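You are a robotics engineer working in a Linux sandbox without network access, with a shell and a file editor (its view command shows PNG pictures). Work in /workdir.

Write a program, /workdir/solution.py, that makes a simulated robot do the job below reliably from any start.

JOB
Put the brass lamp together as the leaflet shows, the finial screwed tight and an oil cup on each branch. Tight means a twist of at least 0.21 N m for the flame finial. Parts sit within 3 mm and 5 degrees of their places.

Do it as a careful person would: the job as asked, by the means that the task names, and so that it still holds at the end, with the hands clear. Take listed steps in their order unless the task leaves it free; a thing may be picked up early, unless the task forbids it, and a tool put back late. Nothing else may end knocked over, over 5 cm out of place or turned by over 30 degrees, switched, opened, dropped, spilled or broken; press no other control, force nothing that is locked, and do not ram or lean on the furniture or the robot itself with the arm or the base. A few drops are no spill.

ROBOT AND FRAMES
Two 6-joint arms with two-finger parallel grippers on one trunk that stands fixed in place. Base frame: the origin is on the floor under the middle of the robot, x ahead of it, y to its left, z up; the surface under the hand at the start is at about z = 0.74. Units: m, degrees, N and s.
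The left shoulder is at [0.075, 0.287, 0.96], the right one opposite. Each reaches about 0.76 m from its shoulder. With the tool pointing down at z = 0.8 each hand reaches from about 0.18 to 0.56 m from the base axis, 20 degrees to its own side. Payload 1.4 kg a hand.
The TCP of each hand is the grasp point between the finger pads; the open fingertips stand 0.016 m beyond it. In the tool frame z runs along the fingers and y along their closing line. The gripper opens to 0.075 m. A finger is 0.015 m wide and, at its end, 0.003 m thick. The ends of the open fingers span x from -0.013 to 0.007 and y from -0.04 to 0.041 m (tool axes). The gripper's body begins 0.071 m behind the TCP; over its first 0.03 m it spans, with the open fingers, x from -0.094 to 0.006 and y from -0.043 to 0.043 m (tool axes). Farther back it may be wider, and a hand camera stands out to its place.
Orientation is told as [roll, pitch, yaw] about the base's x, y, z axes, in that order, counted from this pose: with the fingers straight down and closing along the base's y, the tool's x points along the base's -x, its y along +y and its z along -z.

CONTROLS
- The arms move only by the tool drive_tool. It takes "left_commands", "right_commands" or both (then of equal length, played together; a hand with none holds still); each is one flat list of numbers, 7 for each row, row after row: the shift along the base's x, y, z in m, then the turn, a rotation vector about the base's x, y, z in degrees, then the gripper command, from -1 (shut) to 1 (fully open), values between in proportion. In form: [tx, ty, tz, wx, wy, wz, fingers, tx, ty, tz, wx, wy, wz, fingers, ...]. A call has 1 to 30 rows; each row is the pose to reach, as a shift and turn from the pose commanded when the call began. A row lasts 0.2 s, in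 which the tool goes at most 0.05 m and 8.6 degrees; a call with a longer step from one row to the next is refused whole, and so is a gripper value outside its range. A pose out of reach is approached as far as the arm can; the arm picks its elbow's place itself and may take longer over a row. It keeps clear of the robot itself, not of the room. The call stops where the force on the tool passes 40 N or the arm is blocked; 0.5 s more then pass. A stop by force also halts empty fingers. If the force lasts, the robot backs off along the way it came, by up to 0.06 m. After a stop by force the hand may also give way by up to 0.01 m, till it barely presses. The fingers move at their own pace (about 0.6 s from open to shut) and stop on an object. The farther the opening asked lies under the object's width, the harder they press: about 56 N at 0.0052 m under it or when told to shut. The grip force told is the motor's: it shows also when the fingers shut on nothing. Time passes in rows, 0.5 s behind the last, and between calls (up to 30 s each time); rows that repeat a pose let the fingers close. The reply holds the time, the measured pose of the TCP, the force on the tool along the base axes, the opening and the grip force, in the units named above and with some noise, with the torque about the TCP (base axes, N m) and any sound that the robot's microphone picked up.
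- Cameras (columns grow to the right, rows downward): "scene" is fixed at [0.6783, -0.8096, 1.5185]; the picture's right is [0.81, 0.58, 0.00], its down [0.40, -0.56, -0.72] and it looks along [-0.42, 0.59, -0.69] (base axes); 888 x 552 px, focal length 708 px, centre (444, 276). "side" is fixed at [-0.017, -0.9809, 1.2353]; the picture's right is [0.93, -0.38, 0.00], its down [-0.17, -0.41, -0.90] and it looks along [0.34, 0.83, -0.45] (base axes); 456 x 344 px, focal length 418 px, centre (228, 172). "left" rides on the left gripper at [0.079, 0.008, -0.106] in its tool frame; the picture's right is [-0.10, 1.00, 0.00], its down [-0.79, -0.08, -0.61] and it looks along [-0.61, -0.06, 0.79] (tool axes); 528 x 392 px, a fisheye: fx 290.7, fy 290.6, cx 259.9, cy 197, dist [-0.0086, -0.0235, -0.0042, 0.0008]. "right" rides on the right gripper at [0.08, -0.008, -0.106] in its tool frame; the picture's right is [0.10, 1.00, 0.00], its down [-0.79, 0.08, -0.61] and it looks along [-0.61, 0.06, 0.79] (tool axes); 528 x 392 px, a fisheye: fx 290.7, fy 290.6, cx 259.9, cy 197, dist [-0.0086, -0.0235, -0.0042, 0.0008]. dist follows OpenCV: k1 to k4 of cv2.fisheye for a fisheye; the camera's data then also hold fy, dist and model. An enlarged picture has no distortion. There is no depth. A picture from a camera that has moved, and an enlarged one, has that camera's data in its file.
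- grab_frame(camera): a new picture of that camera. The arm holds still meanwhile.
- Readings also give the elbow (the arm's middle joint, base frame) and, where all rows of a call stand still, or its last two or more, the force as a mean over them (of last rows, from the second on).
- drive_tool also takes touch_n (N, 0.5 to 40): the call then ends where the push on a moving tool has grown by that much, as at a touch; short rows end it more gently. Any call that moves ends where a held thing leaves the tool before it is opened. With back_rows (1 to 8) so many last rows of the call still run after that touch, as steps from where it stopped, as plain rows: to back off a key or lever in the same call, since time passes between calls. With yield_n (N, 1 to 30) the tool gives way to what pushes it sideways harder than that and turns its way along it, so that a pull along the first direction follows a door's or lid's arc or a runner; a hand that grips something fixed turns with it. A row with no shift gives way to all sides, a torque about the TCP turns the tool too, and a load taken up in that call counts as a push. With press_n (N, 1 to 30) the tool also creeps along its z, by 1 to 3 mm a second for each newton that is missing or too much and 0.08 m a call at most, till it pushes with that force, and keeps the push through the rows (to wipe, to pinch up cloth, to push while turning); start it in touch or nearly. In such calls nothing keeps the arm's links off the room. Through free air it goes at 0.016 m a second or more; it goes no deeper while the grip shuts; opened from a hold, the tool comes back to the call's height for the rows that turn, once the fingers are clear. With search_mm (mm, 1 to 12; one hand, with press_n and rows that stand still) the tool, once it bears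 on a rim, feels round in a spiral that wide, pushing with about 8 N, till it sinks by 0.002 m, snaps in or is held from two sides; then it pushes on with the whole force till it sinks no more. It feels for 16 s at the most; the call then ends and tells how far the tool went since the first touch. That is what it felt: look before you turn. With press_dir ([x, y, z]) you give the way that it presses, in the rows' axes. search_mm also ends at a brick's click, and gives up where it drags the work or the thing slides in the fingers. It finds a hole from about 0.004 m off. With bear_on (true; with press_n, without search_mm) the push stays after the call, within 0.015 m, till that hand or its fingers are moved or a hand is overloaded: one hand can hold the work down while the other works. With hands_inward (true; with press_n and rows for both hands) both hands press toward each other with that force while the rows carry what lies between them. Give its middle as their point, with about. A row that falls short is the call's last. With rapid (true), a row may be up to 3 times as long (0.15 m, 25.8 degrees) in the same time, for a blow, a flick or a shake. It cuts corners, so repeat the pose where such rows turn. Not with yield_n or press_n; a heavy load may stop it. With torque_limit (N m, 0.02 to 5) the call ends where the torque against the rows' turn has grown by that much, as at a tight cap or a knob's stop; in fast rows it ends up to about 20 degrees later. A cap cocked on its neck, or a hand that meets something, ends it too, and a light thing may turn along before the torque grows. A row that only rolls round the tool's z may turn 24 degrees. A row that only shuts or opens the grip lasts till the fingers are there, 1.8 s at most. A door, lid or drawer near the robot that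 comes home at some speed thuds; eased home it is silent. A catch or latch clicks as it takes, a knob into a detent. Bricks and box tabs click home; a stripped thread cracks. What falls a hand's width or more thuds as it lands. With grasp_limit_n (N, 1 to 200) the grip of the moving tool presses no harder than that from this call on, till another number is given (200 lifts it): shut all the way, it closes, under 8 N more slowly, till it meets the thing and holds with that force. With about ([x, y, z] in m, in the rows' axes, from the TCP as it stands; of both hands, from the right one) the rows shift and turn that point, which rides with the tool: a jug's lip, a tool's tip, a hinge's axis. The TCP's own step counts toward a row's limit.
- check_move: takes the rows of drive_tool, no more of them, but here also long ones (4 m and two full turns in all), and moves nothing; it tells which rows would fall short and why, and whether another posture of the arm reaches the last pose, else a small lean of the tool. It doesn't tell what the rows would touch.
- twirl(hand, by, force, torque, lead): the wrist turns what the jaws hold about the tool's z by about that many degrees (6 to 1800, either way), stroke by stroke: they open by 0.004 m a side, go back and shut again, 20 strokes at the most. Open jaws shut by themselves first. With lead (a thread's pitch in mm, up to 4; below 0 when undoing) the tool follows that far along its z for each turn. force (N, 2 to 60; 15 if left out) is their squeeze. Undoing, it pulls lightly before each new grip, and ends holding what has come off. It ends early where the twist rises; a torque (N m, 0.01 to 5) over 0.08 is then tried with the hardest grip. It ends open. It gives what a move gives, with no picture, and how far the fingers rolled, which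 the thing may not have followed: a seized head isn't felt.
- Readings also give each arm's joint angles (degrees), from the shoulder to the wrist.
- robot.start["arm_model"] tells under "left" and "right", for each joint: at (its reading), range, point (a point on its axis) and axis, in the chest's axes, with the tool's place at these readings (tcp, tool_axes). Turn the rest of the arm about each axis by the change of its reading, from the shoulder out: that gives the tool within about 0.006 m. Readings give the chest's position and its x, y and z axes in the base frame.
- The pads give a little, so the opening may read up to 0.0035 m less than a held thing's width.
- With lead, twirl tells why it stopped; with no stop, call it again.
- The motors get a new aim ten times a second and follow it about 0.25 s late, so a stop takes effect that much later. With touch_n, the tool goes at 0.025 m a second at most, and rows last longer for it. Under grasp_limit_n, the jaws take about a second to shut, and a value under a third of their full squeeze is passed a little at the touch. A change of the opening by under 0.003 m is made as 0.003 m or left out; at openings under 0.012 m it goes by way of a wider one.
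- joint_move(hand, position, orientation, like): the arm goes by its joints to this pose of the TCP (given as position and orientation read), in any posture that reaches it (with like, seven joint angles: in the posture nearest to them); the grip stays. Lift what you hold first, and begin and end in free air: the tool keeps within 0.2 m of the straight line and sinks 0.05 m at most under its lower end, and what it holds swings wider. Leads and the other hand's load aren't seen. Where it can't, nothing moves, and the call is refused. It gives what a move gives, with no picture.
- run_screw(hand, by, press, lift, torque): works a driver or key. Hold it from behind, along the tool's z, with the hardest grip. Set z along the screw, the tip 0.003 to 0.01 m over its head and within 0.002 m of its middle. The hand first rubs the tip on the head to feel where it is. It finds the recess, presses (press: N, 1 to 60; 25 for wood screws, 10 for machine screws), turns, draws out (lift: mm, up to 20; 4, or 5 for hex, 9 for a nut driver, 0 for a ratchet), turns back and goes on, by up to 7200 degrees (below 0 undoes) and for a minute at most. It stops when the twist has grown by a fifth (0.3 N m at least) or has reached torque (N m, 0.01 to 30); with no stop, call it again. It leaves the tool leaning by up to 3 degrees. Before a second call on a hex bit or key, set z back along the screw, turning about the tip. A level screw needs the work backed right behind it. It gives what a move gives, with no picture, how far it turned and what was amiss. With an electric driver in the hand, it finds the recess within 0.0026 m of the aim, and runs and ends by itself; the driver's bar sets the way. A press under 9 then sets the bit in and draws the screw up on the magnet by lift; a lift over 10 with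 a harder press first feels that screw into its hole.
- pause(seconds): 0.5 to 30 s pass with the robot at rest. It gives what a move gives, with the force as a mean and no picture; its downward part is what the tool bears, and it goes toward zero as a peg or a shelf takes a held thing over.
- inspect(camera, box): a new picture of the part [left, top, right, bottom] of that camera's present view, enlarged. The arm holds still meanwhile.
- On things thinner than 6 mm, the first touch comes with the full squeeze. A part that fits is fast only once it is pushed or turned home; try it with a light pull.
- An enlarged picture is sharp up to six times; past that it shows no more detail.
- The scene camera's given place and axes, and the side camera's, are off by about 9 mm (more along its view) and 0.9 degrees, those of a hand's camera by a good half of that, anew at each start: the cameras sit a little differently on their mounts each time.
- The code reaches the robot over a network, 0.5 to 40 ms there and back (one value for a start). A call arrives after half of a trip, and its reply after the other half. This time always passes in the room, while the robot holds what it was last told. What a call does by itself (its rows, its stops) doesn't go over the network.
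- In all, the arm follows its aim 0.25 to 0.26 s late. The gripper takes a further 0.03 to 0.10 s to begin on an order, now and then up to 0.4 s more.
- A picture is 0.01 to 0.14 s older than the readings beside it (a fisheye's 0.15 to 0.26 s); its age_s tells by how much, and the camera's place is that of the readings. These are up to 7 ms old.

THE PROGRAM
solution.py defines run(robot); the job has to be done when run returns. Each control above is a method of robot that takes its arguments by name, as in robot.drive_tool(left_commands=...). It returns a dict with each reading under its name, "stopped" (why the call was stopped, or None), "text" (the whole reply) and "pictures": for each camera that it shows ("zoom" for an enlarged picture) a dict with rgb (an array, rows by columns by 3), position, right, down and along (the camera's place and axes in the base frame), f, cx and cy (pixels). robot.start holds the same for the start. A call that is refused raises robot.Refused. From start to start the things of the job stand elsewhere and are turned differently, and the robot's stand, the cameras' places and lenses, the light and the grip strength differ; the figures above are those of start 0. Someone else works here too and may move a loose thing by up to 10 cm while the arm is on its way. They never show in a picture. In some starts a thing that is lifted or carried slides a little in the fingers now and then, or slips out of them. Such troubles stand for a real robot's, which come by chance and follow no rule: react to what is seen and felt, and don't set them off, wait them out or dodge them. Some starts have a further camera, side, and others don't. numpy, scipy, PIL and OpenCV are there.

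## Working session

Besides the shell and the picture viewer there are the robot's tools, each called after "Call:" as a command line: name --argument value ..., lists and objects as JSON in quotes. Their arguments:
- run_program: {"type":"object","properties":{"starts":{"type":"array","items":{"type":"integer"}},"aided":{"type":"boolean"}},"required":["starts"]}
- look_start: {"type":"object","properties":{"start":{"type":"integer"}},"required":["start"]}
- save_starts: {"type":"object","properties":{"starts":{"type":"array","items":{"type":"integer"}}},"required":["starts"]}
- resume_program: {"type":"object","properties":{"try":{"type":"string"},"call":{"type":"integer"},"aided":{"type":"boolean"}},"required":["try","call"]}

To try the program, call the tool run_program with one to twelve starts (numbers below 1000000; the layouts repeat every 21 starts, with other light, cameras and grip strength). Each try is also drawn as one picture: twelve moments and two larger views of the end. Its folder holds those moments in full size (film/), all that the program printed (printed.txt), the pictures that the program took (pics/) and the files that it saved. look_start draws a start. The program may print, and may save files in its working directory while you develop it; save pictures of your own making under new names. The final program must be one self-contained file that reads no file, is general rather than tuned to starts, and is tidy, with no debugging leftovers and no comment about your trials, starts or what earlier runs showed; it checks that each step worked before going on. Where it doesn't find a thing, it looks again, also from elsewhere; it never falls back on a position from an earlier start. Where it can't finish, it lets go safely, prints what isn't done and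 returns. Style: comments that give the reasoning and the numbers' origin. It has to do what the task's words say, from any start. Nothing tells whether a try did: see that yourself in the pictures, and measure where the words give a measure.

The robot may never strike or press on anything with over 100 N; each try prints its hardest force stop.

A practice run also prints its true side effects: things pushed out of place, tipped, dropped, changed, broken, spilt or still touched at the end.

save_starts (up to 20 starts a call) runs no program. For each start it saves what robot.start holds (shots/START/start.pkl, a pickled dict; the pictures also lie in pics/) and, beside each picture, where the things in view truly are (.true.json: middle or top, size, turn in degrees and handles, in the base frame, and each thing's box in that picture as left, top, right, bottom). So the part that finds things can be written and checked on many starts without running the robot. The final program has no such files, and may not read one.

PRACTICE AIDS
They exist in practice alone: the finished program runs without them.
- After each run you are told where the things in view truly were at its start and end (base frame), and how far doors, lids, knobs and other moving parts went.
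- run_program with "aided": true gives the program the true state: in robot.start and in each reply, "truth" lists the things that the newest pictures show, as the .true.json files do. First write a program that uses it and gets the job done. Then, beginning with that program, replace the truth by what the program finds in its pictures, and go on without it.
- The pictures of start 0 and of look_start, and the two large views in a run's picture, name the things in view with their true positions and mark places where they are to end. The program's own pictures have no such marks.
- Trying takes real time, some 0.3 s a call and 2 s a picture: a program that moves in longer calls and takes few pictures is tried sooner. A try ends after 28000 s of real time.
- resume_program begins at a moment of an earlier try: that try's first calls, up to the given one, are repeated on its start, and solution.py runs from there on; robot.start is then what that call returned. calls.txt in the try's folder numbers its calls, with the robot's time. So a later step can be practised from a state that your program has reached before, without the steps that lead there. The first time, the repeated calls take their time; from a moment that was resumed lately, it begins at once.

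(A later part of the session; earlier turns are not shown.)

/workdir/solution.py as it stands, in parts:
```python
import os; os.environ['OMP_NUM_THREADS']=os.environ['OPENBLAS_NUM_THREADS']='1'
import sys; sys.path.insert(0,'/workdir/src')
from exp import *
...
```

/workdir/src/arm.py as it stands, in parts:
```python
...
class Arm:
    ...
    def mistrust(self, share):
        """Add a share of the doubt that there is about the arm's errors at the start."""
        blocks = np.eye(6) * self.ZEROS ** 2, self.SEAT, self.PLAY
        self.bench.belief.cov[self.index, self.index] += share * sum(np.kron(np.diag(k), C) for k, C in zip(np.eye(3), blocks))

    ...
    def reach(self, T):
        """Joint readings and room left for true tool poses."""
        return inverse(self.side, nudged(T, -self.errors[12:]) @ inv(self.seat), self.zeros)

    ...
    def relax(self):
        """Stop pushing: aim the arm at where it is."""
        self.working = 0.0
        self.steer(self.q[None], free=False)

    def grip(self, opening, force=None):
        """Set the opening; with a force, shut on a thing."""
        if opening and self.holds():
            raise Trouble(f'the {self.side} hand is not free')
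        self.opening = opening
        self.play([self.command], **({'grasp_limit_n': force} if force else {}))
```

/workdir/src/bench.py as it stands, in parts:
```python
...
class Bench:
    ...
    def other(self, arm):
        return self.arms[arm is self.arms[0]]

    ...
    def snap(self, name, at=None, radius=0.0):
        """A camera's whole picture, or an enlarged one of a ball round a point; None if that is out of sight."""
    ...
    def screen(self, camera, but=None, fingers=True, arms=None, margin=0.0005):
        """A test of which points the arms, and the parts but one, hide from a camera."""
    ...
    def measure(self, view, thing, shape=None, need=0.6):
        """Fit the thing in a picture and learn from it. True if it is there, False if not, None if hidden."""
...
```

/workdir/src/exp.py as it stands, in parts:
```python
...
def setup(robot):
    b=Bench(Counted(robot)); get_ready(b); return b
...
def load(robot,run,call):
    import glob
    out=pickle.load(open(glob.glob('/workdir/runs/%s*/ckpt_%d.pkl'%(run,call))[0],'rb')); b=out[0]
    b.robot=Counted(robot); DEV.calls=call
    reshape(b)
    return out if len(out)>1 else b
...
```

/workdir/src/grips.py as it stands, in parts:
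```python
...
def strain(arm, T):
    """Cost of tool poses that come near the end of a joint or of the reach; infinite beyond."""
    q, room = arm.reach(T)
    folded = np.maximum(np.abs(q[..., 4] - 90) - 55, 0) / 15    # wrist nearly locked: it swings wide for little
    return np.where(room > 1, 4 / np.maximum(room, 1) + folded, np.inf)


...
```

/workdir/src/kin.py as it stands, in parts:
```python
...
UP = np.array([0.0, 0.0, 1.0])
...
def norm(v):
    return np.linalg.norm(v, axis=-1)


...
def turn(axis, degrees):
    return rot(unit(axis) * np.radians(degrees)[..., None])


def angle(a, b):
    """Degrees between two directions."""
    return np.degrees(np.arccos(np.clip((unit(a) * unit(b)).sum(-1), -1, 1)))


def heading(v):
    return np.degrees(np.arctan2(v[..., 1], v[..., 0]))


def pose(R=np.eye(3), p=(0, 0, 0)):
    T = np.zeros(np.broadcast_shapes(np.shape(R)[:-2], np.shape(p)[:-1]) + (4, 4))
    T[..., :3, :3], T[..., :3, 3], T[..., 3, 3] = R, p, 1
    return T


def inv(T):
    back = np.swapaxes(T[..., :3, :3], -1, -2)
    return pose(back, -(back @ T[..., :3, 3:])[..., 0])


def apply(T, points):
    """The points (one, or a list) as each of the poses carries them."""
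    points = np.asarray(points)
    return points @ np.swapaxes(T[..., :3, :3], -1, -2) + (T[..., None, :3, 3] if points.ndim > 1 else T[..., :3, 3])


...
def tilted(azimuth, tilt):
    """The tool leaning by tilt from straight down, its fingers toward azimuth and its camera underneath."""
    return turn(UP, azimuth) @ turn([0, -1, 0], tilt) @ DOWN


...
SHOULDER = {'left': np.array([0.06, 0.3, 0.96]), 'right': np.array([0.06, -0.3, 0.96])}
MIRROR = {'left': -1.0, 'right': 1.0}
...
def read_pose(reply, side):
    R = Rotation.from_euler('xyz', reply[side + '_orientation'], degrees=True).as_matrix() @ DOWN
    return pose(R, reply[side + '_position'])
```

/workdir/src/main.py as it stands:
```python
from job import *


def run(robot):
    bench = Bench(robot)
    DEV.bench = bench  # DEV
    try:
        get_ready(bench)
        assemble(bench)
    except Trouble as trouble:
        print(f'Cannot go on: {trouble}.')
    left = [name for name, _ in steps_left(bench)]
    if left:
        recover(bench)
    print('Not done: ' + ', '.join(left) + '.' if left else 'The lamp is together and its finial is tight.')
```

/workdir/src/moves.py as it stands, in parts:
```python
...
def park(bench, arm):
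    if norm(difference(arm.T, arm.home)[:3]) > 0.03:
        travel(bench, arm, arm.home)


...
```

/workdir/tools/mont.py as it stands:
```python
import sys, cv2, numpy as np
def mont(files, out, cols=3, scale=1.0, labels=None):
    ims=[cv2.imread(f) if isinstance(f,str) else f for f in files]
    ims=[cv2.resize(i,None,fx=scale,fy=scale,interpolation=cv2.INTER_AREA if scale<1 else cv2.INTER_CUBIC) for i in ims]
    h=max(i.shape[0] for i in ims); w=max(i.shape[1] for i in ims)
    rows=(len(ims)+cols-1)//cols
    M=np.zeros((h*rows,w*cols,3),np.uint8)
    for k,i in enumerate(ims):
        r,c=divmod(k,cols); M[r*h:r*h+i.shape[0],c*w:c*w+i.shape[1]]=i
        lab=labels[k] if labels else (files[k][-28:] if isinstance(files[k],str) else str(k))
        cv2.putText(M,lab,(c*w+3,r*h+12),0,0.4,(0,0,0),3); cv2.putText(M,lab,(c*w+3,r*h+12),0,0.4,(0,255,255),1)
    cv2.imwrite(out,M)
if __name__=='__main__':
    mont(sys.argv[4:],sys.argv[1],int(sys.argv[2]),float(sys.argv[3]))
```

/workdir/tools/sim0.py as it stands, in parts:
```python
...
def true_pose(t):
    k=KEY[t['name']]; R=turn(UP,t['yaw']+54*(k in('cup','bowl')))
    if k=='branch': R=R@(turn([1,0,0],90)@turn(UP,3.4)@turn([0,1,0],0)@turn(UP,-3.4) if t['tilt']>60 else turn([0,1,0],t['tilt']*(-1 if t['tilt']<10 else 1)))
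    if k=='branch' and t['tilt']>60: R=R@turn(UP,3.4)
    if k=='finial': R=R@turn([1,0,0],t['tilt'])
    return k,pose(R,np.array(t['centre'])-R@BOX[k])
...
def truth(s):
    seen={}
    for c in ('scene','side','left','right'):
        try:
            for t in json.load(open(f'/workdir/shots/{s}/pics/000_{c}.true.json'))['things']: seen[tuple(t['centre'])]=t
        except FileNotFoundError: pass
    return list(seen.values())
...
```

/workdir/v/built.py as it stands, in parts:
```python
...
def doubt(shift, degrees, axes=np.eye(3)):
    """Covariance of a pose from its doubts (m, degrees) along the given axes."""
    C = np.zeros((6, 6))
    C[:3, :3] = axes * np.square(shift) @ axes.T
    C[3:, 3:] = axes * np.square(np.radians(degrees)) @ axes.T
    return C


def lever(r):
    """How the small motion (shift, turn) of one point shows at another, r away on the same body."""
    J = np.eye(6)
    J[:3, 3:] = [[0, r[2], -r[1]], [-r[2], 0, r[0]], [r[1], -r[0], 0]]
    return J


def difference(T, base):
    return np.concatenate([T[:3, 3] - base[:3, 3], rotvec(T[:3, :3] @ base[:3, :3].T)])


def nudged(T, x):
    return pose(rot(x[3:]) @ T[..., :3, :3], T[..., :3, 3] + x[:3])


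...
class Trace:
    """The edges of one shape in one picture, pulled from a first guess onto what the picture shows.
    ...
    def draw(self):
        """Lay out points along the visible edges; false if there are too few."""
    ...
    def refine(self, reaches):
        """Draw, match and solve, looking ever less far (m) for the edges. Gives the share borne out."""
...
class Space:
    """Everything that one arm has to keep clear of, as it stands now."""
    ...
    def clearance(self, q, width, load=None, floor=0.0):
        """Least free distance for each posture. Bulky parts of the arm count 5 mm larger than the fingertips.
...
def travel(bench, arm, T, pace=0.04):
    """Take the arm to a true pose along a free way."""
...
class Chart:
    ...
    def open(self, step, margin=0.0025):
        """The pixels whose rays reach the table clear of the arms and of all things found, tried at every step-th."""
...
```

```bash
cd /workdir; cat src/kin.py | sed -n 60,146p; cat > tools/sol_ident.py <<'E'
import os; os.environ['OMP_NUM_THREADS']=os.environ['OPENBLAS_NUM_THREADS']='1'
import sys; sys.path.insert(0,'/workdir/src')
from exp import *
cv2.setNumThreads(1)
@guarded
def run(robot):
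    DEV.pics=False
    b=setup(robot); draw=np.random.default_rng(1); data=[]; seen={}
    for c in b.cameras:
        for t in b.robot.grab_frame(camera=c).get('truth',[]): seen[tuple(t['centre'])]=t
    parts=[t for t in b.things if t.kind not in FIXTURES]
    for arm in b.arms:
        park(b,b.other(arm)); arm.grip(0.075); s=-MIRROR[arm.side]; n=0
        while n<65:
            p=np.array([draw.uniform(.18,.62),s*draw.uniform(-.2,.62),draw.uniform(.80,1.03)])
            az=heading(p-SHOULDER[arm.side])+draw.uniform(-70,70)
            T=pose(tilted(az,draw.uniform(-10,70))@turn(UP,draw.uniform(-100,100)*(draw.random()<.6)),p)
            q,room=arm.reach(T)
            if room<3 or strain(arm,T)>1.5 or Space(b,arm).clearance(q,.075)<.025: continue
            C=T@arm.camera.local; P=apply(inv(C),np.array([t.centre for t in parts]))
            vis=[t for t,x in zip(parts,P) if angle(x,UP)<38 and norm(x)<.45 and not t.lost]
            if len(vis)<2: continue
            before=arm.q.copy()
            try: travel(b,arm,T)
            except Trouble as e: log('TROUBLE',e); arm.relax(); continue
            n+=1; arm.mistrust(.01); fits=[]
            vis.sort(key=lambda t:norm(t.centre-C[:3,3])-t.shape.radius*2)
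            for t in vis[:5]:
                v=b.snap(arm.side,t.centre,t.shape.radius+.02)
                if not v or not b.measure(v,t): continue
                tr=Trace(v,arm.camera.T,t.shape,t.T,doubt(.004,2),b.screen(arm.camera,t)); tr.refine((.002,.001))
                fits.append(dict(thing=parts.index(t),C=arm.camera.T.copy(),T=tr.T,A=tr.A,b=tr.b,q=tr.quality,share=tr.share))
                for x in b.robot.last.get('truth',[]): seen[tuple(x['centre'])]=x
            data.append(dict(side=arm.side,before=before,q=arm.q.copy(),read=read_pose(b.robot.last,arm.side),command=arm.command.copy(),fits=fits,local=arm.camera.local.copy(),nominal=arm.lens.read))
            pickle.dump((data,[(t.kind,t.T) for t in parts],list(seen.values())),open('ident.pkl','wb'))
E
cp tools/sol_ident.py solution.py; python3 - <<'E'
import json
for s in range(21):
    j=json.load(open(f'/workdir/shots/{s}/pics/000_scene.json')); print(s,j['position'],end='; ')
E
```

```text
    T = np.zeros(np.broadcast_shapes(np.shape(R)[:-2], np.shape(p)[:-1]) + (4, 4))
    T[..., :3, :3], T[..., :3, 3], T[..., 3, 3] = R, p, 1
    return T


def inv(T):
    back = np.swapaxes(T[..., :3, :3], -1, -2)
    return pose(back, -(back @ T[..., :3, 3:])[..., 0])


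def apply(T, points):
    """The points (one, or a list) as each of the poses carries them."""
    points = np.asarray(points)
    return points @ np.swapaxes(T[..., :3, :3], -1, -2) + (T[..., None, :3, 3] if points.ndim > 1 else T[..., :3, 3])


def shifted(T, by):
    return pose(T[..., :3, :3], T[..., :3, 3] + by)


def about(point, R):
    """The turn R about a point."""
    return pose(R, point - R @ point)


def tilted(azimuth, tilt):
    """The tool leaning by tilt from straight down, its fingers toward azimuth and its camera underneath."""
    return turn(UP, azimuth) @ turn([0, -1, 0], tilt) @ DOWN


# --- The arms' geometry, in closed form: lengths and joint ranges as robot.start['arm_model'] gives them -----

SHOULDER = {'left': np.array([0.06, 0.3, 0.96]), 'right': np.array([0.06, -0.3, 0.96])}
MIRROR = {'left': -1.0, 'right': 1.0}
UPPER, FORE, FORE_BEND, WRIST = 0.264, 0.2523, np.radians(13.76), 0.074
STRETCH = UPPER + FORE - 0.004              # any straighter, the elbow hunts and the tool with it by a centimetre
TCP = np.array([0.044, 0.0, 0.1663])        # from the wrist's middle, in tool axes
Q_LOW = np.array([-148, -88, 2, -88, 2, -118.0])
Q_HIGH = np.array([173, 118, 175, 88, 178, 118.0])


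def forward(side, q):
    """For six joint angles: the tool's pose, a point on each joint's axis, and these axes."""
    s = MIRROR[side]
    a = np.moveaxis(np.radians(q), -1, 0)[..., None]
    out = np.cos(a[0]) * [1, 0, 0] + np.sin(a[0]) * [0, s, 0]
    across = np.cross(UP, out)

    def link(pitch):
        return out * np.sin(pitch) + UP * np.cos(pitch)

    shoulder = SHOULDER[side] + 0.02 * out
    elbow = shoulder + UPPER * link(a[1])
    knuckle = elbow + FORE * link(a[1] + a[2] - FORE_BEND)
    u, w = link(a[1] + a[2] + a[3]), link(a[1] + a[2] + a[3] + np.pi / 2)
    wrist = knuckle + WRIST * u
    z = u * np.sin(a[4]) + s * across * np.cos(a[4])
    x = w * np.cos(a[5]) + s * np.cross(z, w) * np.sin(a[5])
    R = np.stack([x, np.cross(z, x), z], -1)
    return (pose(R, wrist + R @ TCP), np.stack([SHOULDER[side] + 0 * out, shoulder, elbow, knuckle, wrist, wrist], -2),
            np.stack([s * UP + 0 * out, across, across, across, s * w, s * z], -2))


def inverse(side, T, zeros=0.0):
    """Joint readings for a tool pose, and the room left: degrees to a joint's end or mm to the usable stretch."""
    s = MIRROR[side]
    R = T[..., :3, :3]
    W = T[..., :3, 3] - R @ TCP - SHOULDER[side]
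    out = unit(W * [1, 1, 0])
    x, z = R[..., 0], R[..., 2]
    sideways = np.arcsin(np.clip((z * np.cross(UP, out)).sum(-1), -1, 1))
    pitch = np.arctan2((z * out).sum(-1), z[..., 2])
    pitch = np.where(pitch < -np.pi / 3, pitch + 2 * np.pi, pitch)
    w = out * np.cos(pitch)[..., None] - UP * np.sin(pitch)[..., None]
    roll = np.arctan2((x * np.cross(z, w)).sum(-1), (x * w).sum(-1))
    r, v = norm(W[..., :2]) - 0.02 - WRIST * np.sin(pitch), W[..., 2] - WRIST * np.cos(pitch)
    span = np.hypot(r, v)
    bend = np.arccos(np.clip((span ** 2 - UPPER ** 2 - FORE ** 2) / (2 * UPPER * FORE), -1, 1))
    lift = np.arctan2(r, v) - np.arctan2(FORE * np.sin(bend), UPPER + FORE * np.cos(bend))
    q = np.degrees(np.stack([s * np.arctan2(W[..., 1], W[..., 0]), lift, bend + FORE_BEND,
                             pitch - lift - bend - FORE_BEND, np.pi / 2 - s * sideways, s * roll], -1)) - zeros
    return q, np.minimum(np.minimum(q - Q_LOW, Q_HIGH - q).min(-1), (STRETCH - span) * 1000)


def read_pose(reply, side):
    R = Rotation.from_euler('xyz', reply[side + '_orientation'], degrees=True).as_matrix() @ DOWN
    return pose(R, reply[side + '_position'])
0 [0.6783, -0.8096, 1.5185]; 1 [0.7124, 0.5849, 1.7217]; 2 [-0.1811, 1.3543, 1.8333]; 3 [0.1378, -0.8463, 1.4508]; 4 [0.8899, -0.7204, 1.4211]; 5 [0.0689, -1.3589, 1.765]; 6 [-0.0318, -1.0815, 1.5631]; 7 [0.5306, -0.964, 1.6186]; 8 [0.0715, 1.0265, 1.6305]; 9 [0.7735, -0.7385, 1.6013]; 10 [0.7192, -0.7698, 1.5115]; 11 [0.5601, -0.6426, 1.6464]; 12 [0.71, 0.6858, 1.5663]; 13 [0.5179, -0.852, 1.5423]; 14 [0.3155, -0.6498, 1.5631]; 15 [0.0226, 0.8252, 1.426]; 16 [0.7116, -0.817, 1.5986]; 17 [0.324, 0.7853, 1.4406]; 18 [0.8478, -0.8289, 1.8131]; 19 [0.1024, 0.3665, 1.7518]; 20 [0.3504, 0.5842, 1.6623]; 
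```

Call:
run_program --starts '[93,88,104,0,3,12]' --aided true

```text
start 93: the program ran to its end; ended at 57 s after 70 calls; force stops 0; side effects: none; picture: runs/032_start93/film.png
truly, at the start (base frame, m): lamp foot middle [0.35, -0.11, 0.849], turned -90.0 degrees; drip dish middle [0.384, 0.051, 0.75], turned -87.0 degrees; stout lamp stem middle [0.523, 0.017, 0.76], turned -88.0 degrees; branch ring middle [0.347, 0.328, 0.749], turned 170.0 degrees; slim lamp stem middle [0.218, 0.209, 0.765], turned 93.0 degrees; star oil bowl middle [0.418, 0.193, 0.753], turned -173.0 degrees; lamp bead middle [0.275, 0.128, 0.747], turned 129.0 degrees; lamp branch middle [0.267, 0.033, 0.748], turned -80.0 degrees; small oil cup middle [0.481, -0.054, 0.754], turned -64.0 degrees; lamp branch middle [0.444, -0.384, 0.767], turned -130.0 degrees; small oil cup middle [0.512, -0.492, 0.754], turned -101.0 degrees; lamp branch middle [0.235, -0.113, 0.748], turned -109.0 degrees; small oil cup middle [0.527, -0.145, 0.754], turned 5.0 degrees; lamp branch middle [0.388, -0.576, 0.748], turned 7.0 degrees; small oil cup middle [0.263, -0.374, 0.754], turned 129.0 degrees; flame finial middle [0.53, -0.308, 0.749], turned -111.0 degrees
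truly, at the end (base frame, m): lamp foot middle [0.35, -0.11, 0.849], turned -90.0 degrees; drip dish middle [0.384, 0.051, 0.75], turned -87.0 degrees; stout lamp stem middle [0.523, 0.017, 0.76], turned -88.0 degrees; branch ring middle [0.347, 0.328, 0.749], turned 170.0 degrees; slim lamp stem middle [0.218, 0.209, 0.765], turned 93.0 degrees; star oil bowl middle [0.418, 0.193, 0.753], turned -173.0 degrees; lamp bead middle [0.275, 0.128, 0.747], turned 129.0 degrees; lamp branch middle [0.267, 0.033, 0.748], turned -80.0 degrees; small oil cup middle [0.481, -0.054, 0.754], turned -64.0 degrees; lamp branch middle [0.444, -0.384, 0.767], turned -130.0 degrees; small oil cup middle [0.512, -0.492, 0.754], turned -101.0 degrees; lamp branch middle [0.235, -0.113, 0.748], turned -109.0 degrees; small oil cup middle [0.527, -0.145, 0.754], turned 5.0 degrees; lamp branch middle [0.388, -0.576, 0.748], turned 7.0 degrees; small oil cup middle [0.263, -0.374, 0.754], turned 129.0 degrees; flame finial middle [0.53, -0.308, 0.749], turned -111.0 degrees
crash

start 88: the program ran to its end; ended at 51 s after 74 calls; force stops 0; side effects: none; picture: runs/032_start88/film.png
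truly, at the start (base frame, m): lamp foot middle [0.485, 0.042, 0.849], turned -89.0 degrees; drip dish middle [0.575, 0.21, 0.75], turned -90.0 degrees; stout lamp stem middle [0.47, 0.204, 0.76], turned -175.0 degrees; branch ring middle [0.66, 0.374, 0.749], turned 115.0 degrees; slim lamp stem middle [0.411, 0.316, 0.765], turned -130.0 degrees; star oil bowl middle [0.492, 0.448, 0.753], turned 81.0 degrees; lamp bead middle [0.414, 0.267, 0.747], turned 5.0 degrees; lamp branch middle [0.417, -0.278, 0.748], turned 111.0 degrees; small oil cup middle [0.404, 0.164, 0.754], turned 85.0 degrees; lamp branch middle [0.63, -0.128, 0.767], turned -126.0 degrees; small oil cup middle [0.45, -0.137, 0.754], turned -101.0 degrees; lamp branch middle [0.39, -0.108, 0.748], turned -125.0 degrees; small oil cup middle [0.542, -0.36, 0.754], turned 14.0 degrees; lamp branch middle [0.724, -0.007, 0.748], turned -59.0 degrees; small oil cup middle [0.455, -0.425, 0.754], turned -8.0 degrees; flame finial middle [0.692, 0.201, 0.749], turned 95.0 degrees
truly, at the end (base frame, m): lamp foot middle [0.485, 0.042, 0.849], turned -89.0 degrees; drip dish middle [0.575, 0.21, 0.75], turned -90.0 degrees; stout lamp stem middle [0.47, 0.204, 0.76], turned -175.0 degrees; branch ring middle [0.66, 0.374, 0.749], turned 115.0 degrees; slim lamp stem middle [0.411, 0.316, 0.765], turned -130.0 degrees; star oil bowl middle [0.492, 0.448, 0.753], turned 81.0 degrees; lamp bead middle [0.414, 0.267, 0.747], turned 5.0 degrees; lamp branch middle [0.417, -0.278, 0.748], turned 111.0 degrees; small oil cup middle [0.404, 0.164, 0.754], turned 85.0 degrees; lamp branch middle [0.63, -0.128, 0.767], turned -126.0 degrees; small oil cup middle [0.45, -0.137, 0.754], turned -101.0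 degrees; lamp branch middle [0.39, -0.108, 0.748], turned -125.0 degrees; small oil cup middle [0.542, -0.36, 0.754], turned 14.0 degrees; lamp branch middle [0.724, -0.007, 0.748], turned -59.0 degrees; small oil cup middle [0.455, -0.425, 0.754], turned -8.0 degrees; flame finial middle [0.692, 0.201, 0.749], turned 95.0 degrees
crash

start 104: the program ran to its end; ended at 51 s after 73 calls; force stops 0; side effects: none; picture: runs/032_start104/film.png
truly, at the start (base frame, m): lamp foot middle [0.478, -0.052, 0.849], turned -74.0 degrees; drip dish middle [0.556, 0.159, 0.75], turned -55.0 degrees; stout lamp stem middle [0.403, 0.077, 0.76], turned 85.0 degrees; branch ring middle [0.415, 0.196, 0.749], turned -74.0 degrees; slim lamp stem middle [0.424, 0.416, 0.765], turned 66.0 degrees; star oil bowl middle [0.602, 0.38, 0.753], turned 178.0 degrees; lamp bead middle [0.534, 0.282, 0.747], turned -164.0 degrees; lamp branch middle [0.386, -0.387, 0.748], turned -131.0 degrees; small oil cup middle [0.667, -0.051, 0.754], turned -138.0 degrees; lamp branch middle [0.734, -0.206, 0.748], turned 163.0 degrees; small oil cup middle [0.693, -0.398, 0.754], turned 24.0 degrees; lamp branch middle [0.535, -0.293, 0.768], turned -11.0 degrees; small oil cup middle [0.404, -0.287, 0.754], turned 33.0 degrees; lamp branch middle [0.41, -0.532, 0.748], turned 43.0 degrees; small oil cup middle [0.525, -0.449, 0.754], turned -29.0 degrees; flame finial middle [0.424, -0.204, 0.749], turned 12.0 degrees
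truly, at the end (base frame, m): lamp foot middle [0.478, -0.052, 0.849], turned -74.0 degrees; drip dish middle [0.556, 0.159, 0.75], turned -55.0 degrees; stout lamp stem middle [0.403, 0.077, 0.76], turned 85.0 degrees; branch ring middle [0.415, 0.196, 0.749], turned -74.0 degrees; slim lamp stem middle [0.424, 0.416, 0.765], turned 66.0 degrees; star oil bowl middle [0.602, 0.38, 0.753], turned 178.0 degrees; lamp bead middle [0.534, 0.282, 0.747], turned -164.0 degrees; lamp branch middle [0.386, -0.387, 0.748], turned -131.0 degrees; small oil cup middle [0.667, -0.051, 0.754], turned -138.0 degrees; lamp branch middle [0.734, -0.206, 0.748], turned 163.0 degrees; small oil cup middle [0.693, -0.398, 0.754], turned 24.0 degrees; lamp branch middle [0.535, -0.293, 0.768], turned -11.0 degrees; small oil cup middle [0.404, -0.287, 0.754], turned 33.0 degrees; lamp branch middle [0.41, -0.532, 0.748], turned 43.0 degrees; small oil cup middle [0.525, -0.449, 0.754], turned -29.0 degrees; flame finial middle [0.424, -0.204, 0.749], turned 12.0 degrees
crash

start 0: the program ran to its end; ended at 52 s after 71 calls; force stops 0; side effects: none; picture: runs/032_start0/film.png
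truly, at the start (base frame, m): lamp foot middle [0.293, -0.113, 0.849], turned 173.0 degrees; drip dish middle [0.48, 0.073, 0.75], turned -162.0 degrees; stout lamp stem middle [0.252, 0.227, 0.76], turned -108.0 degrees; branch ring middle [0.364, 0.075, 0.749], turned 166.0 degrees; slim lamp stem middle [0.486, -0.074, 0.765], turned 49.0 degrees; star oil bowl middle [0.413, 0.248, 0.753], turned -13.0 degrees; lamp bead middle [0.301, 0.322, 0.747], turned 110.0 degrees; lamp branch middle [0.587, -0.21, 0.748], turned -106.0 degrees; small oil cup middle [0.49, -0.145, 0.754], turned -30.0 degrees; lamp branch middle [0.486, -0.243, 0.748], turned -54.0 degrees; small oil cup middle [0.239, -0.256, 0.754], turned 56.0 degrees; lamp branch middle [0.335, -0.224, 0.753], turned 179.0 degrees; small oil cup middle [0.29, -0.555, 0.754], turned 54.0 degrees; lamp branch middle [0.547, -0.363, 0.748], turned -45.0 degrees; small oil cup middle [0.239, -0.427, 0.754], turned -44.0 degrees; flame finial middle [0.514, 0.255, 0.749], turned 170.0 degrees
truly, at the end (base frame, m): lamp foot middle [0.293, -0.113, 0.849], turned 173.0 degrees; drip dish middle [0.48, 0.073, 0.75], turned -162.0 degrees; stout lamp stem middle [0.252, 0.227, 0.76], turned -108.0 degrees; branch ring middle [0.364, 0.075, 0.749], turned 166.0 degrees; slim lamp stem middle [0.486, -0.074, 0.765], turned 49.0 degrees; star oil bowl middle [0.413, 0.248, 0.753], turned -13.0 degrees; lamp bead middle [0.301, 0.322, 0.747], turned 110.0 degrees; lamp branch middle [0.587, -0.21, 0.748], turned -106.0 degrees; small oil cup middle [0.49, -0.145, 0.754], turned -30.0 degrees; lamp branch middle [0.486, -0.243, 0.748], turned -54.0 degrees; small oil cup middle [0.239, -0.256, 0.754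], turned 56.0 degrees; lamp branch middle [0.335, -0.224, 0.753], turned 179.0 degrees; small oil cup middle [0.29, -0.555, 0.754], turned 54.0 degrees; lamp branch middle [0.547, -0.363, 0.748], turned -45.0 degrees; small oil cup middle [0.239, -0.427, 0.754], turned -44.0 degrees; flame finial middle [0.514, 0.255, 0.749], turned 170.0 degrees
crash

start 3: the program ran to its end; ended at 54 s after 72 calls; force stops 0; side effects: none; picture: runs/032_start3/film.png
truly, at the start (base frame, m): lamp foot middle [0.388, -0.106, 0.849], turned -93.0 degrees; drip dish middle [0.544, 0.038, 0.75], turned 101.0 degrees; stout lamp stem middle [0.269, 0.068, 0.76], turned -4.0 degrees; branch ring middle [0.423, 0.243, 0.749], turned -14.0 degrees; slim lamp stem middle [0.562, 0.239, 0.765], turned -179.0 degrees; star oil bowl middle [0.378, 0.083, 0.753], turned 62.0 degrees; lamp bead middle [0.337, 0.239, 0.747], turned 76.0 degrees; lamp branch middle [0.537, -0.107, 0.748], turned 19.0 degrees; small oil cup middle [0.255, -0.103, 0.754], turned -10.0 degrees; lamp branch middle [0.425, -0.348, 0.767], turned 39.0 degrees; small oil cup middle [0.287, -0.303, 0.754], turned -62.0 degrees; lamp branch middle [0.515, -0.454, 0.748], turned 174.0 degrees; small oil cup middle [0.359, -0.522, 0.754], turned 75.0 degrees; lamp branch middle [0.299, -0.413, 0.748], turned -30.0 degrees; small oil cup middle [0.571, -0.264, 0.754], turned 66.0 degrees; flame finial middle [0.311, -0.229, 0.749], turned -97.0 degrees
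truly, at the end (base frame, m): lamp foot middle [0.388, -0.106, 0.849], turned -93.0 degrees; drip dish middle [0.544, 0.038, 0.75], turned 101.0 degrees; stout lamp stem middle [0.269, 0.068, 0.76], turned -4.0 degrees; branch ring middle [0.423, 0.243, 0.749], turned -14.0 degrees; slim lamp stem middle [0.562, 0.239, 0.765], turned -179.0 degrees; star oil bowl middle [0.378, 0.083, 0.753], turned 62.0 degrees; lamp bead middle [0.337, 0.239, 0.747], turned 76.0 degrees; lamp branch middle [0.537, -0.107, 0.748], turned 19.0 degrees; small oil cup middle [0.255, -0.103, 0.754], turned -10.0 degrees; lamp branch middle [0.425, -0.348, 0.767], turned 39.0 degrees; small oil cup middle [0.287, -0.303, 0.754], turned -62.0 degrees; lamp branch middle [0.515, -0.454, 0.748], turned 174.0 degrees; small oil cup middle [0.359, -0.522, 0.754], turned 75.0 degrees; lamp branch middle [0.299, -0.413, 0.748], turned -30.0 degrees; small oil cup middle [0.571, -0.264, 0.754], turned 66.0 degrees; flame finial middle [0.311, -0.229, 0.749], turned -97.0 degrees
crash

start 12: the program ran to its end; ended at 52 s after 74 calls; force stops 0; side effects: none; picture: runs/032_start12/film.png
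truly, at the start (base frame, m): lamp foot middle [0.451, 0.013, 0.849], turned -91.0 degrees; drip dish middle [0.527, 0.181, 0.75], turned -2.0 degrees; stout lamp stem middle [0.433, 0.241, 0.76], turned 62.0 degrees; branch ring middle [0.403, 0.144, 0.749], turned -151.0 degrees; slim lamp stem middle [0.376, 0.219, 0.765], turned -78.0 degrees; star oil bowl middle [0.583, 0.401, 0.753], turned -151.0 degrees; lamp bead middle [0.353, 0.286, 0.747], turned 30.0 degrees; lamp branch middle [0.418, -0.121, 0.766], turned 62.0 degrees; small oil cup middle [0.335, -0.151, 0.754], turned 148.0 degrees; lamp branch middle [0.315, 0.089, 0.748], turned 97.0 degrees; small oil cup middle [0.367, -0.44, 0.754], turned 89.0 degrees; lamp branch middle [0.596, 0.021, 0.748], turned 22.0 degrees; small oil cup middle [0.442, -0.373, 0.754], turned 56.0 degrees; lamp branch middle [0.669, -0.161, 0.748], turned -150.0 degrees; small oil cup middle [0.36, -0.271, 0.754], turned -66.0 degrees; flame finial middle [0.641, 0.22, 0.749], turned 174.0 degrees
truly, at the end (base frame, m): lamp foot middle [0.451, 0.013, 0.849], turned -91.0 degrees; drip dish middle [0.527, 0.181, 0.75], turned -2.0 degrees; stout lamp stem middle [0.433, 0.241, 0.76], turned 62.0 degrees; branch ring middle [0.403, 0.144, 0.749], turned -151.0 degrees; slim lamp stem middle [0.376, 0.219, 0.765], turned -78.0 degrees; star oil bowl middle [0.583, 0.401, 0.753], turned -151.0 degrees; lamp bead middle [0.353, 0.286, 0.747], turned 30.0 degrees; lamp branch middle [0.418, -0.121, 0.766], turned 62.0 degrees; small oil cup middle [0.335, -0.151, 0.754], turned 148.0 degrees; lamp branch middle [0.315, 0.089, 0.748], turned 97.0 degrees; small oil cup middle [0.367, -0.44, 0.754], turned 89.0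 degrees; lamp branch middle [0.596, 0.021, 0.748], turned 22.0 degrees; small oil cup middle [0.442, -0.373, 0.754], turned 56.0 degrees; lamp branch middle [0.669, -0.161, 0.748], turned -150.0 degrees; small oil cup middle [0.36, -0.271, 0.754], turned -66.0 degrees; flame finial middle [0.641, 0.22, 0.749], turned 174.0 degrees
crash
```

```bash
cd /workdir; tail -15 runs/032_start0/log.txt | cut -c1-200
```

```text
  70    fit#37 left bowl q 0.92 sur 5 share 1.00 [-4.2  2.  -3.6] 
  71    fit#38 left finial q 0.80 sur 1 share 0.60 [-0.1 -0.1 -0.6] 
  71 CRASH Traceback (most recent call last):
  File "/workdir/src/exp.py", line 61, in run
    try: f(robot)
         ~^^^^^^^
  File "solution.py", line 34, in run
    data.append(dict(side=arm.side,before=before,q=arm.q.copy(),read=read_pose(b.robot.last,arm.side),command=arm.command.copy(),fits=fits,local=arm.camera.local.copy(),nominal=arm.lens.read))
                                                                     ~~~~~~~~~^^^^^^^^^^^^^^^^^^^^^^^
  File "/workdir/src/kin.py", line 145, in read_pose
    R = Rotation.from_euler('xyz', reply[side + '_orientation'], degrees=True).as_matrix() @ DOWN
                                   ~~~~~^^^^^^^^^^^^^^^^^^^^^^^
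KeyError: 'left_orientation'

  71 END 13.1 68.61 194
```

```bash
cd /workdir; sed -i 's/n+=1; arm.mistrust(.01); fits=\[\]/n+=1; arm.mistrust(.01); fits=[]; raw=read_pose(b.robot.last,arm.side)/; s/read=read_pose(b.robot.last,arm.side),command/read=raw,command/' tools/sol_ident.py; cp tools/sol_ident.py solution.py; grep -c raw solution.py
```

```text
6
```

Call:
run_program --starts '[93,88,104,0,12]' --aided true

```text
start 93: the program ran to its end; ended at 653 s after 809 calls; force stops 0; side effects: none; picture: runs/033_start93/film.png
truly, at the start (base frame, m): lamp foot middle [0.35, -0.11, 0.849], turned -90.0 degrees; drip dish middle [0.384, 0.051, 0.75], turned -87.0 degrees; stout lamp stem middle [0.523, 0.017, 0.76], turned -88.0 degrees; branch ring middle [0.347, 0.328, 0.749], turned 170.0 degrees; slim lamp stem middle [0.218, 0.209, 0.765], turned 93.0 degrees; star oil bowl middle [0.418, 0.193, 0.753], turned -173.0 degrees; lamp bead middle [0.275, 0.128, 0.747], turned 129.0 degrees; lamp branch middle [0.267, 0.033, 0.748], turned -80.0 degrees; small oil cup middle [0.481, -0.054, 0.754], turned -64.0 degrees; lamp branch middle [0.444, -0.384, 0.767], turned -130.0 degrees; small oil cup middle [0.512, -0.492, 0.754], turned -101.0 degrees; lamp branch middle [0.235, -0.113, 0.748], turned -109.0 degrees; small oil cup middle [0.527, -0.145, 0.754], turned 5.0 degrees; lamp branch middle [0.388, -0.576, 0.748], turned 7.0 degrees; small oil cup middle [0.263, -0.374, 0.754], turned 129.0 degrees; flame finial middle [0.53, -0.308, 0.749], turned -111.0 degrees
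truly, at the end (base frame, m): lamp foot middle [0.35, -0.11, 0.849], turned -90.0 degrees; drip dish middle [0.384, 0.051, 0.75], turned -87.0 degrees; stout lamp stem middle [0.523, 0.017, 0.76], turned -88.0 degrees; branch ring middle [0.347, 0.328, 0.749], turned 170.0 degrees; slim lamp stem middle [0.218, 0.209, 0.765], turned 93.0 degrees; star oil bowl middle [0.418, 0.193, 0.753], turned -173.0 degrees; lamp bead middle [0.275, 0.128, 0.747], turned 129.0 degrees; lamp branch middle [0.267, 0.033, 0.748], turned -80.0 degrees; small oil cup middle [0.481, -0.054, 0.754], turned -64.0 degrees; lamp branch middle [0.444, -0.384, 0.767], turned -130.0 degrees; small oil cup middle [0.512, -0.492, 0.754], turned -101.0 degrees; lamp branch middle [0.235, -0.113, 0.748], turned -109.0 degrees; small oil cup middle [0.527, -0.145, 0.754], turned 5.0 degrees; lamp branch middle [0.388, -0.576, 0.748], turned 7.0 degrees; small oil cup middle [0.263, -0.374, 0.754], turned 129.0 degrees; flame finial middle [0.53, -0.308, 0.749], turned -111.0 degrees

start 88: the program ran to its end; ended at 637 s after 778 calls; force stops 0; side effects: none; picture: runs/033_start88/film.png
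truly, at the start (base frame, m): lamp foot middle [0.485, 0.042, 0.849], turned -89.0 degrees; drip dish middle [0.575, 0.21, 0.75], turned -90.0 degrees; stout lamp stem middle [0.47, 0.204, 0.76], turned -175.0 degrees; branch ring middle [0.66, 0.374, 0.749], turned 115.0 degrees; slim lamp stem middle [0.411, 0.316, 0.765], turned -130.0 degrees; star oil bowl middle [0.492, 0.448, 0.753], turned 81.0 degrees; lamp bead middle [0.414, 0.267, 0.747], turned 5.0 degrees; lamp branch middle [0.417, -0.278, 0.748], turned 111.0 degrees; small oil cup middle [0.404, 0.164, 0.754], turned 85.0 degrees; lamp branch middle [0.63, -0.128, 0.767], turned -126.0 degrees; small oil cup middle [0.45, -0.137, 0.754], turned -101.0 degrees; lamp branch middle [0.39, -0.108, 0.748], turned -125.0 degrees; small oil cup middle [0.542, -0.36, 0.754], turned 14.0 degrees; lamp branch middle [0.724, -0.007, 0.748], turned -59.0 degrees; small oil cup middle [0.455, -0.425, 0.754], turned -8.0 degrees; flame finial middle [0.692, 0.201, 0.749], turned 95.0 degrees
truly, at the end (base frame, m): lamp foot middle [0.485, 0.042, 0.849], turned -89.0 degrees; drip dish middle [0.575, 0.21, 0.75], turned -90.0 degrees; stout lamp stem middle [0.47, 0.204, 0.76], turned -175.0 degrees; branch ring middle [0.66, 0.374, 0.749], turned 115.0 degrees; slim lamp stem middle [0.411, 0.316, 0.765], turned -130.0 degrees; star oil bowl middle [0.492, 0.448, 0.753], turned 81.0 degrees; lamp bead middle [0.414, 0.267, 0.747], turned 5.0 degrees; lamp branch middle [0.417, -0.278, 0.748], turned 111.0 degrees; small oil cup middle [0.404, 0.164, 0.754], turned 85.0 degrees; lamp branch middle [0.63, -0.128, 0.767], turned -126.0 degrees; small oil cup middle [0.45, -0.137, 0.754], turned -101.0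 degrees; lamp branch middle [0.39, -0.108, 0.748], turned -125.0 degrees; small oil cup middle [0.542, -0.36, 0.754], turned 14.0 degrees; lamp branch middle [0.724, -0.007, 0.748], turned -59.0 degrees; small oil cup middle [0.455, -0.425, 0.754], turned -8.0 degrees; flame finial middle [0.692, 0.201, 0.749], turned 95.0 degrees

start 104: the program ran to its end; ended at 647 s after 767 calls; force stops 0; side effects: none; picture: runs/033_start104/film.png
truly, at the start (base frame, m): lamp foot middle [0.478, -0.052, 0.849], turned -74.0 degrees; drip dish middle [0.556, 0.159, 0.75], turned -55.0 degrees; stout lamp stem middle [0.403, 0.077, 0.76], turned 85.0 degrees; branch ring middle [0.415, 0.196, 0.749], turned -74.0 degrees; slim lamp stem middle [0.424, 0.416, 0.765], turned 66.0 degrees; star oil bowl middle [0.602, 0.38, 0.753], turned 178.0 degrees; lamp bead middle [0.534, 0.282, 0.747], turned -164.0 degrees; lamp branch middle [0.386, -0.387, 0.748], turned -131.0 degrees; small oil cup middle [0.667, -0.051, 0.754], turned -138.0 degrees; lamp branch middle [0.734, -0.206, 0.748], turned 163.0 degrees; small oil cup middle [0.693, -0.398, 0.754], turned 24.0 degrees; lamp branch middle [0.535, -0.293, 0.768], turned -11.0 degrees; small oil cup middle [0.404, -0.287, 0.754], turned 33.0 degrees; lamp branch middle [0.41, -0.532, 0.748], turned 43.0 degrees; small oil cup middle [0.525, -0.449, 0.754], turned -29.0 degrees; flame finial middle [0.424, -0.204, 0.749], turned 12.0 degrees
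truly, at the end (base frame, m): lamp foot middle [0.478, -0.052, 0.849], turned -74.0 degrees; drip dish middle [0.556, 0.159, 0.75], turned -55.0 degrees; stout lamp stem middle [0.403, 0.077, 0.76], turned 85.0 degrees; branch ring middle [0.415, 0.196, 0.749], turned -74.0 degrees; slim lamp stem middle [0.424, 0.416, 0.765], turned 66.0 degrees; star oil bowl middle [0.602, 0.38, 0.753], turned 178.0 degrees; lamp bead middle [0.534, 0.282, 0.747], turned -164.0 degrees; lamp branch middle [0.386, -0.387, 0.748], turned -131.0 degrees; small oil cup middle [0.667, -0.051, 0.754], turned -138.0 degrees; lamp branch middle [0.734, -0.206, 0.748], turned 163.0 degrees; small oil cup middle [0.693, -0.398, 0.754], turned 24.0 degrees; lamp branch middle [0.535, -0.293, 0.768], turned -11.0 degrees; small oil cup middle [0.404, -0.287, 0.754], turned 33.0 degrees; lamp branch middle [0.41, -0.532, 0.748], turned 43.0 degrees; small oil cup middle [0.525, -0.449, 0.754], turned -29.0 degrees; flame finial middle [0.424, -0.204, 0.749], turned 12.0 degrees

start 0: the program ran to its end; ended at 655 s after 812 calls; force stops 0; side effects: none; picture: runs/033_start0/film.png
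truly, at the start (base frame, m): lamp foot middle [0.293, -0.113, 0.849], turned 173.0 degrees; drip dish middle [0.48, 0.073, 0.75], turned -162.0 degrees; stout lamp stem middle [0.252, 0.227, 0.76], turned -108.0 degrees; branch ring middle [0.364, 0.075, 0.749], turned 166.0 degrees; slim lamp stem middle [0.486, -0.074, 0.765], turned 49.0 degrees; star oil bowl middle [0.413, 0.248, 0.753], turned -13.0 degrees; lamp bead middle [0.301, 0.322, 0.747], turned 110.0 degrees; lamp branch middle [0.587, -0.21, 0.748], turned -106.0 degrees; small oil cup middle [0.49, -0.145, 0.754], turned -30.0 degrees; lamp branch middle [0.486, -0.243, 0.748], turned -54.0 degrees; small oil cup middle [0.239, -0.256, 0.754], turned 56.0 degrees; lamp branch middle [0.335, -0.224, 0.753], turned 179.0 degrees; small oil cup middle [0.29, -0.555, 0.754], turned 54.0 degrees; lamp branch middle [0.547, -0.363, 0.748], turned -45.0 degrees; small oil cup middle [0.239, -0.427, 0.754], turned -44.0 degrees; flame finial middle [0.514, 0.255, 0.749], turned 170.0 degrees
truly, at the end (base frame, m): lamp foot middle [0.293, -0.113, 0.849], turned 173.0 degrees; drip dish middle [0.48, 0.073, 0.75], turned -162.0 degrees; stout lamp stem middle [0.252, 0.227, 0.76], turned -108.0 degrees; branch ring middle [0.364, 0.075, 0.749], turned 166.0 degrees; slim lamp stem middle [0.486, -0.074, 0.765], turned 49.0 degrees; star oil bowl middle [0.413, 0.248, 0.753], turned -13.0 degrees; lamp bead middle [0.301, 0.322, 0.747], turned 110.0 degrees; lamp branch middle [0.587, -0.21, 0.748], turned -106.0 degrees; small oil cup middle [0.49, -0.145, 0.754], turned -30.0 degrees; lamp branch middle [0.486, -0.243, 0.748], turned -54.0 degrees; small oil cup middle [0.239, -0.256, 0.754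], turned 56.0 degrees; lamp branch middle [0.335, -0.224, 0.753], turned 179.0 degrees; small oil cup middle [0.29, -0.555, 0.754], turned 54.0 degrees; lamp branch middle [0.547, -0.363, 0.748], turned -45.0 degrees; small oil cup middle [0.239, -0.427, 0.754], turned -44.0 degrees; flame finial middle [0.514, 0.255, 0.749], turned 170.0 degrees

start 12: the program ran to its end; ended at 655 s after 818 calls; force stops 0; side effects: none; picture: runs/033_start12/film.png
truly, at the start (base frame, m): lamp foot middle [0.451, 0.013, 0.849], turned -91.0 degrees; drip dish middle [0.527, 0.181, 0.75], turned -2.0 degrees; stout lamp stem middle [0.433, 0.241, 0.76], turned 62.0 degrees; branch ring middle [0.403, 0.144, 0.749], turned -151.0 degrees; slim lamp stem middle [0.376, 0.219, 0.765], turned -78.0 degrees; star oil bowl middle [0.583, 0.401, 0.753], turned -151.0 degrees; lamp bead middle [0.353, 0.286, 0.747], turned 30.0 degrees; lamp branch middle [0.418, -0.121, 0.766], turned 62.0 degrees; small oil cup middle [0.335, -0.151, 0.754], turned 148.0 degrees; lamp branch middle [0.315, 0.089, 0.748], turned 97.0 degrees; small oil cup middle [0.367, -0.44, 0.754], turned 89.0 degrees; lamp branch middle [0.596, 0.021, 0.748], turned 22.0 degrees; small oil cup middle [0.442, -0.373, 0.754], turned 56.0 degrees; lamp branch middle [0.669, -0.161, 0.748], turned -150.0 degrees; small oil cup middle [0.36, -0.271, 0.754], turned -66.0 degrees; flame finial middle [0.641, 0.22, 0.749], turned 174.0 degrees
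truly, at the end (base frame, m): lamp foot middle [0.451, 0.013, 0.849], turned -91.0 degrees; drip dish middle [0.527, 0.181, 0.75], turned -2.0 degrees; stout lamp stem middle [0.433, 0.241, 0.76], turned 62.0 degrees; branch ring middle [0.403, 0.144, 0.749], turned -151.0 degrees; slim lamp stem middle [0.376, 0.219, 0.765], turned -78.0 degrees; star oil bowl middle [0.583, 0.401, 0.753], turned -151.0 degrees; lamp bead middle [0.353, 0.286, 0.747], turned 30.0 degrees; lamp branch middle [0.418, -0.121, 0.766], turned 62.0 degrees; small oil cup middle [0.335, -0.151, 0.754], turned 148.0 degrees; lamp branch middle [0.315, 0.089, 0.748], turned 97.0 degrees; small oil cup middle [0.367, -0.44, 0.754], turned 89.0 degrees; lamp branch middle [0.596, 0.021, 0.748], turned 22.0 degrees; small oil cup middle [0.442, -0.373, 0.754], turned 56.0 degrees; lamp branch middle [0.669, -0.161, 0.748], turned -150.0 degrees; small oil cup middle [0.36, -0.271, 0.754], turned -66.0 degrees; flame finial middle [0.641, 0.22, 0.749], turned 174.0 degrees
```

```bash
cd /workdir/tools; cat > ident1.py <<'E'
from sim0 import *
import scipy.sparse as sp
out={}
for s in (93,88,104,0,12):
    data,parts,tr=pickle.load(open(f'/workdir/runs/033_start{s}/ident.pkl','rb'))
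    TT=[true_pose(t) for t in truth(s%21)]
    P=[T.copy() for k,T in parts]; C=[d['fits'][0]['C'] if d['fits'] else None for d in data]
    data=[d for d,c in zip(data,C) if c is not None]; C=[c for c in C if c is not None]
    goal=[]
    for (k,T) in parts:
        kk,Tt=min((x for x in TT if x[0]==k),key=lambda x:norm(apply(x[1],SHAPE[k].centre)-apply(T,SHAPE[k].centre)))
        goal.append(Tt)
    n=len(P); N=6*(n+len(C)); W={}
    for it in range(8):
        H=np.zeros((N,N)); g=np.zeros(N)
        for i,(k,_) in enumerate(parts):
            r=difference(goal[i],P[i]); 
            if k in ROUND: r[3:]=np.cross(P[i][:3,2],UP); w=1/np.square([.0005,.0005,.0002,.002,.002,1])
            elif k in LYING: r[3:]=0; w=1/np.square([.003,.003,.001,.1,.1,.1])
            else: r[3:]=np.cross(P[i][:3,2],UP); w=1/np.square([.004,.004,.0002,.002,.002,1])
            H[6*i:6*i+6,6*i:6*i+6]+=np.diag(w); g[6*i:6*i+6]+=w*r
        chis=[]
        for j,d in enumerate(data):
            a=6*(n+j); H[a:a+6,a:a+6]+=np.eye(6)*10
            for m,f in enumerate(d['fits']):
                i=f['thing']; M=C[j]@inv(f['C']); R6=np.kron(np.eye(2),M[:3,:3])
                A=R6@f['A']@R6.T; bb=R6@f['b']; r=difference(M@f['T'],P[i])
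                if parts[i][0] in ROUND: r=difference(M@f['T'],pose(rot(np.cross((M@f['T'])[:3,2],P[i][:3,2]))@(M@f['T'])[:3,:3],P[i][:3,3]))
                chi=r@A@r; chis.append(chi); w=1/(1+chi/12)*(f['q']>.7)
                J=np.zeros((6,N)); J[:,6*i:6*i+6]=np.eye(6); J[:,a:a+6]=-lever(P[i][:3,3]-C[j][:3,3])
                idx=np.r_[6*i:6*i+6,a:a+6]; Jc=J[:,idx]
                H[np.ix_(idx,idx)]+=w*Jc.T@A@Jc; g[idx]+=w*Jc.T@(A@r+bb)
        S=np.linalg.inv(H); x=S@g
        P=[nudged(T,x[6*i:6*i+6]) for i,T in enumerate(P)]; C=[nudged(T,x[6*(n+j):6*(n+j)+6]) for j,T in enumerate(C)]
    print(s,len(data),'chi pct',np.percentile(chis,[25,50,75,90,97]),'sd',np.median([np.sqrt(np.diag(S)[6*(n+j):6*(n+j)+6]) for j in range(len(C))],0)*[1e3,1e3,1e3,570,570,570])
    for j,d in enumerate(data):
        d['C']=C[j]; d['S']=S[6*(n+j):6*(n+j)+6,6*(n+j):6*(n+j)+6]; d['nf']=len(d.pop('fits'))
    out[s]=data
pickle.dump(out,open('/workdir/v/ident.pkl','wb'))
E
python3 ident1.py
```

```text
93 128 chi pct [ 0.5  1.2  3.6 29.2 96. ] sd [0.7 0.5 0.5 1.  1.1 0.9]
88 129 chi pct [ 0.3  0.8  1.7  5.2 12.1] sd [0.9 0.7 0.5 0.9 1.1 1.2]
104 128 chi pct [ 0.3  1.   3.  12.2 32. ] sd [0.7 0.8 0.6 1.1 1.3 1.1]
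0 130 chi pct [ 0.3  0.7  2.6 15.2 77.2] sd [0.6 0.5 0.4 0.8 0.9 0.8]
12 129 chi pct [ 0.4  0.7  1.7  4.5 15.4] sd [0.8 0.6 0.4 0.8 1.1 1.1]
```

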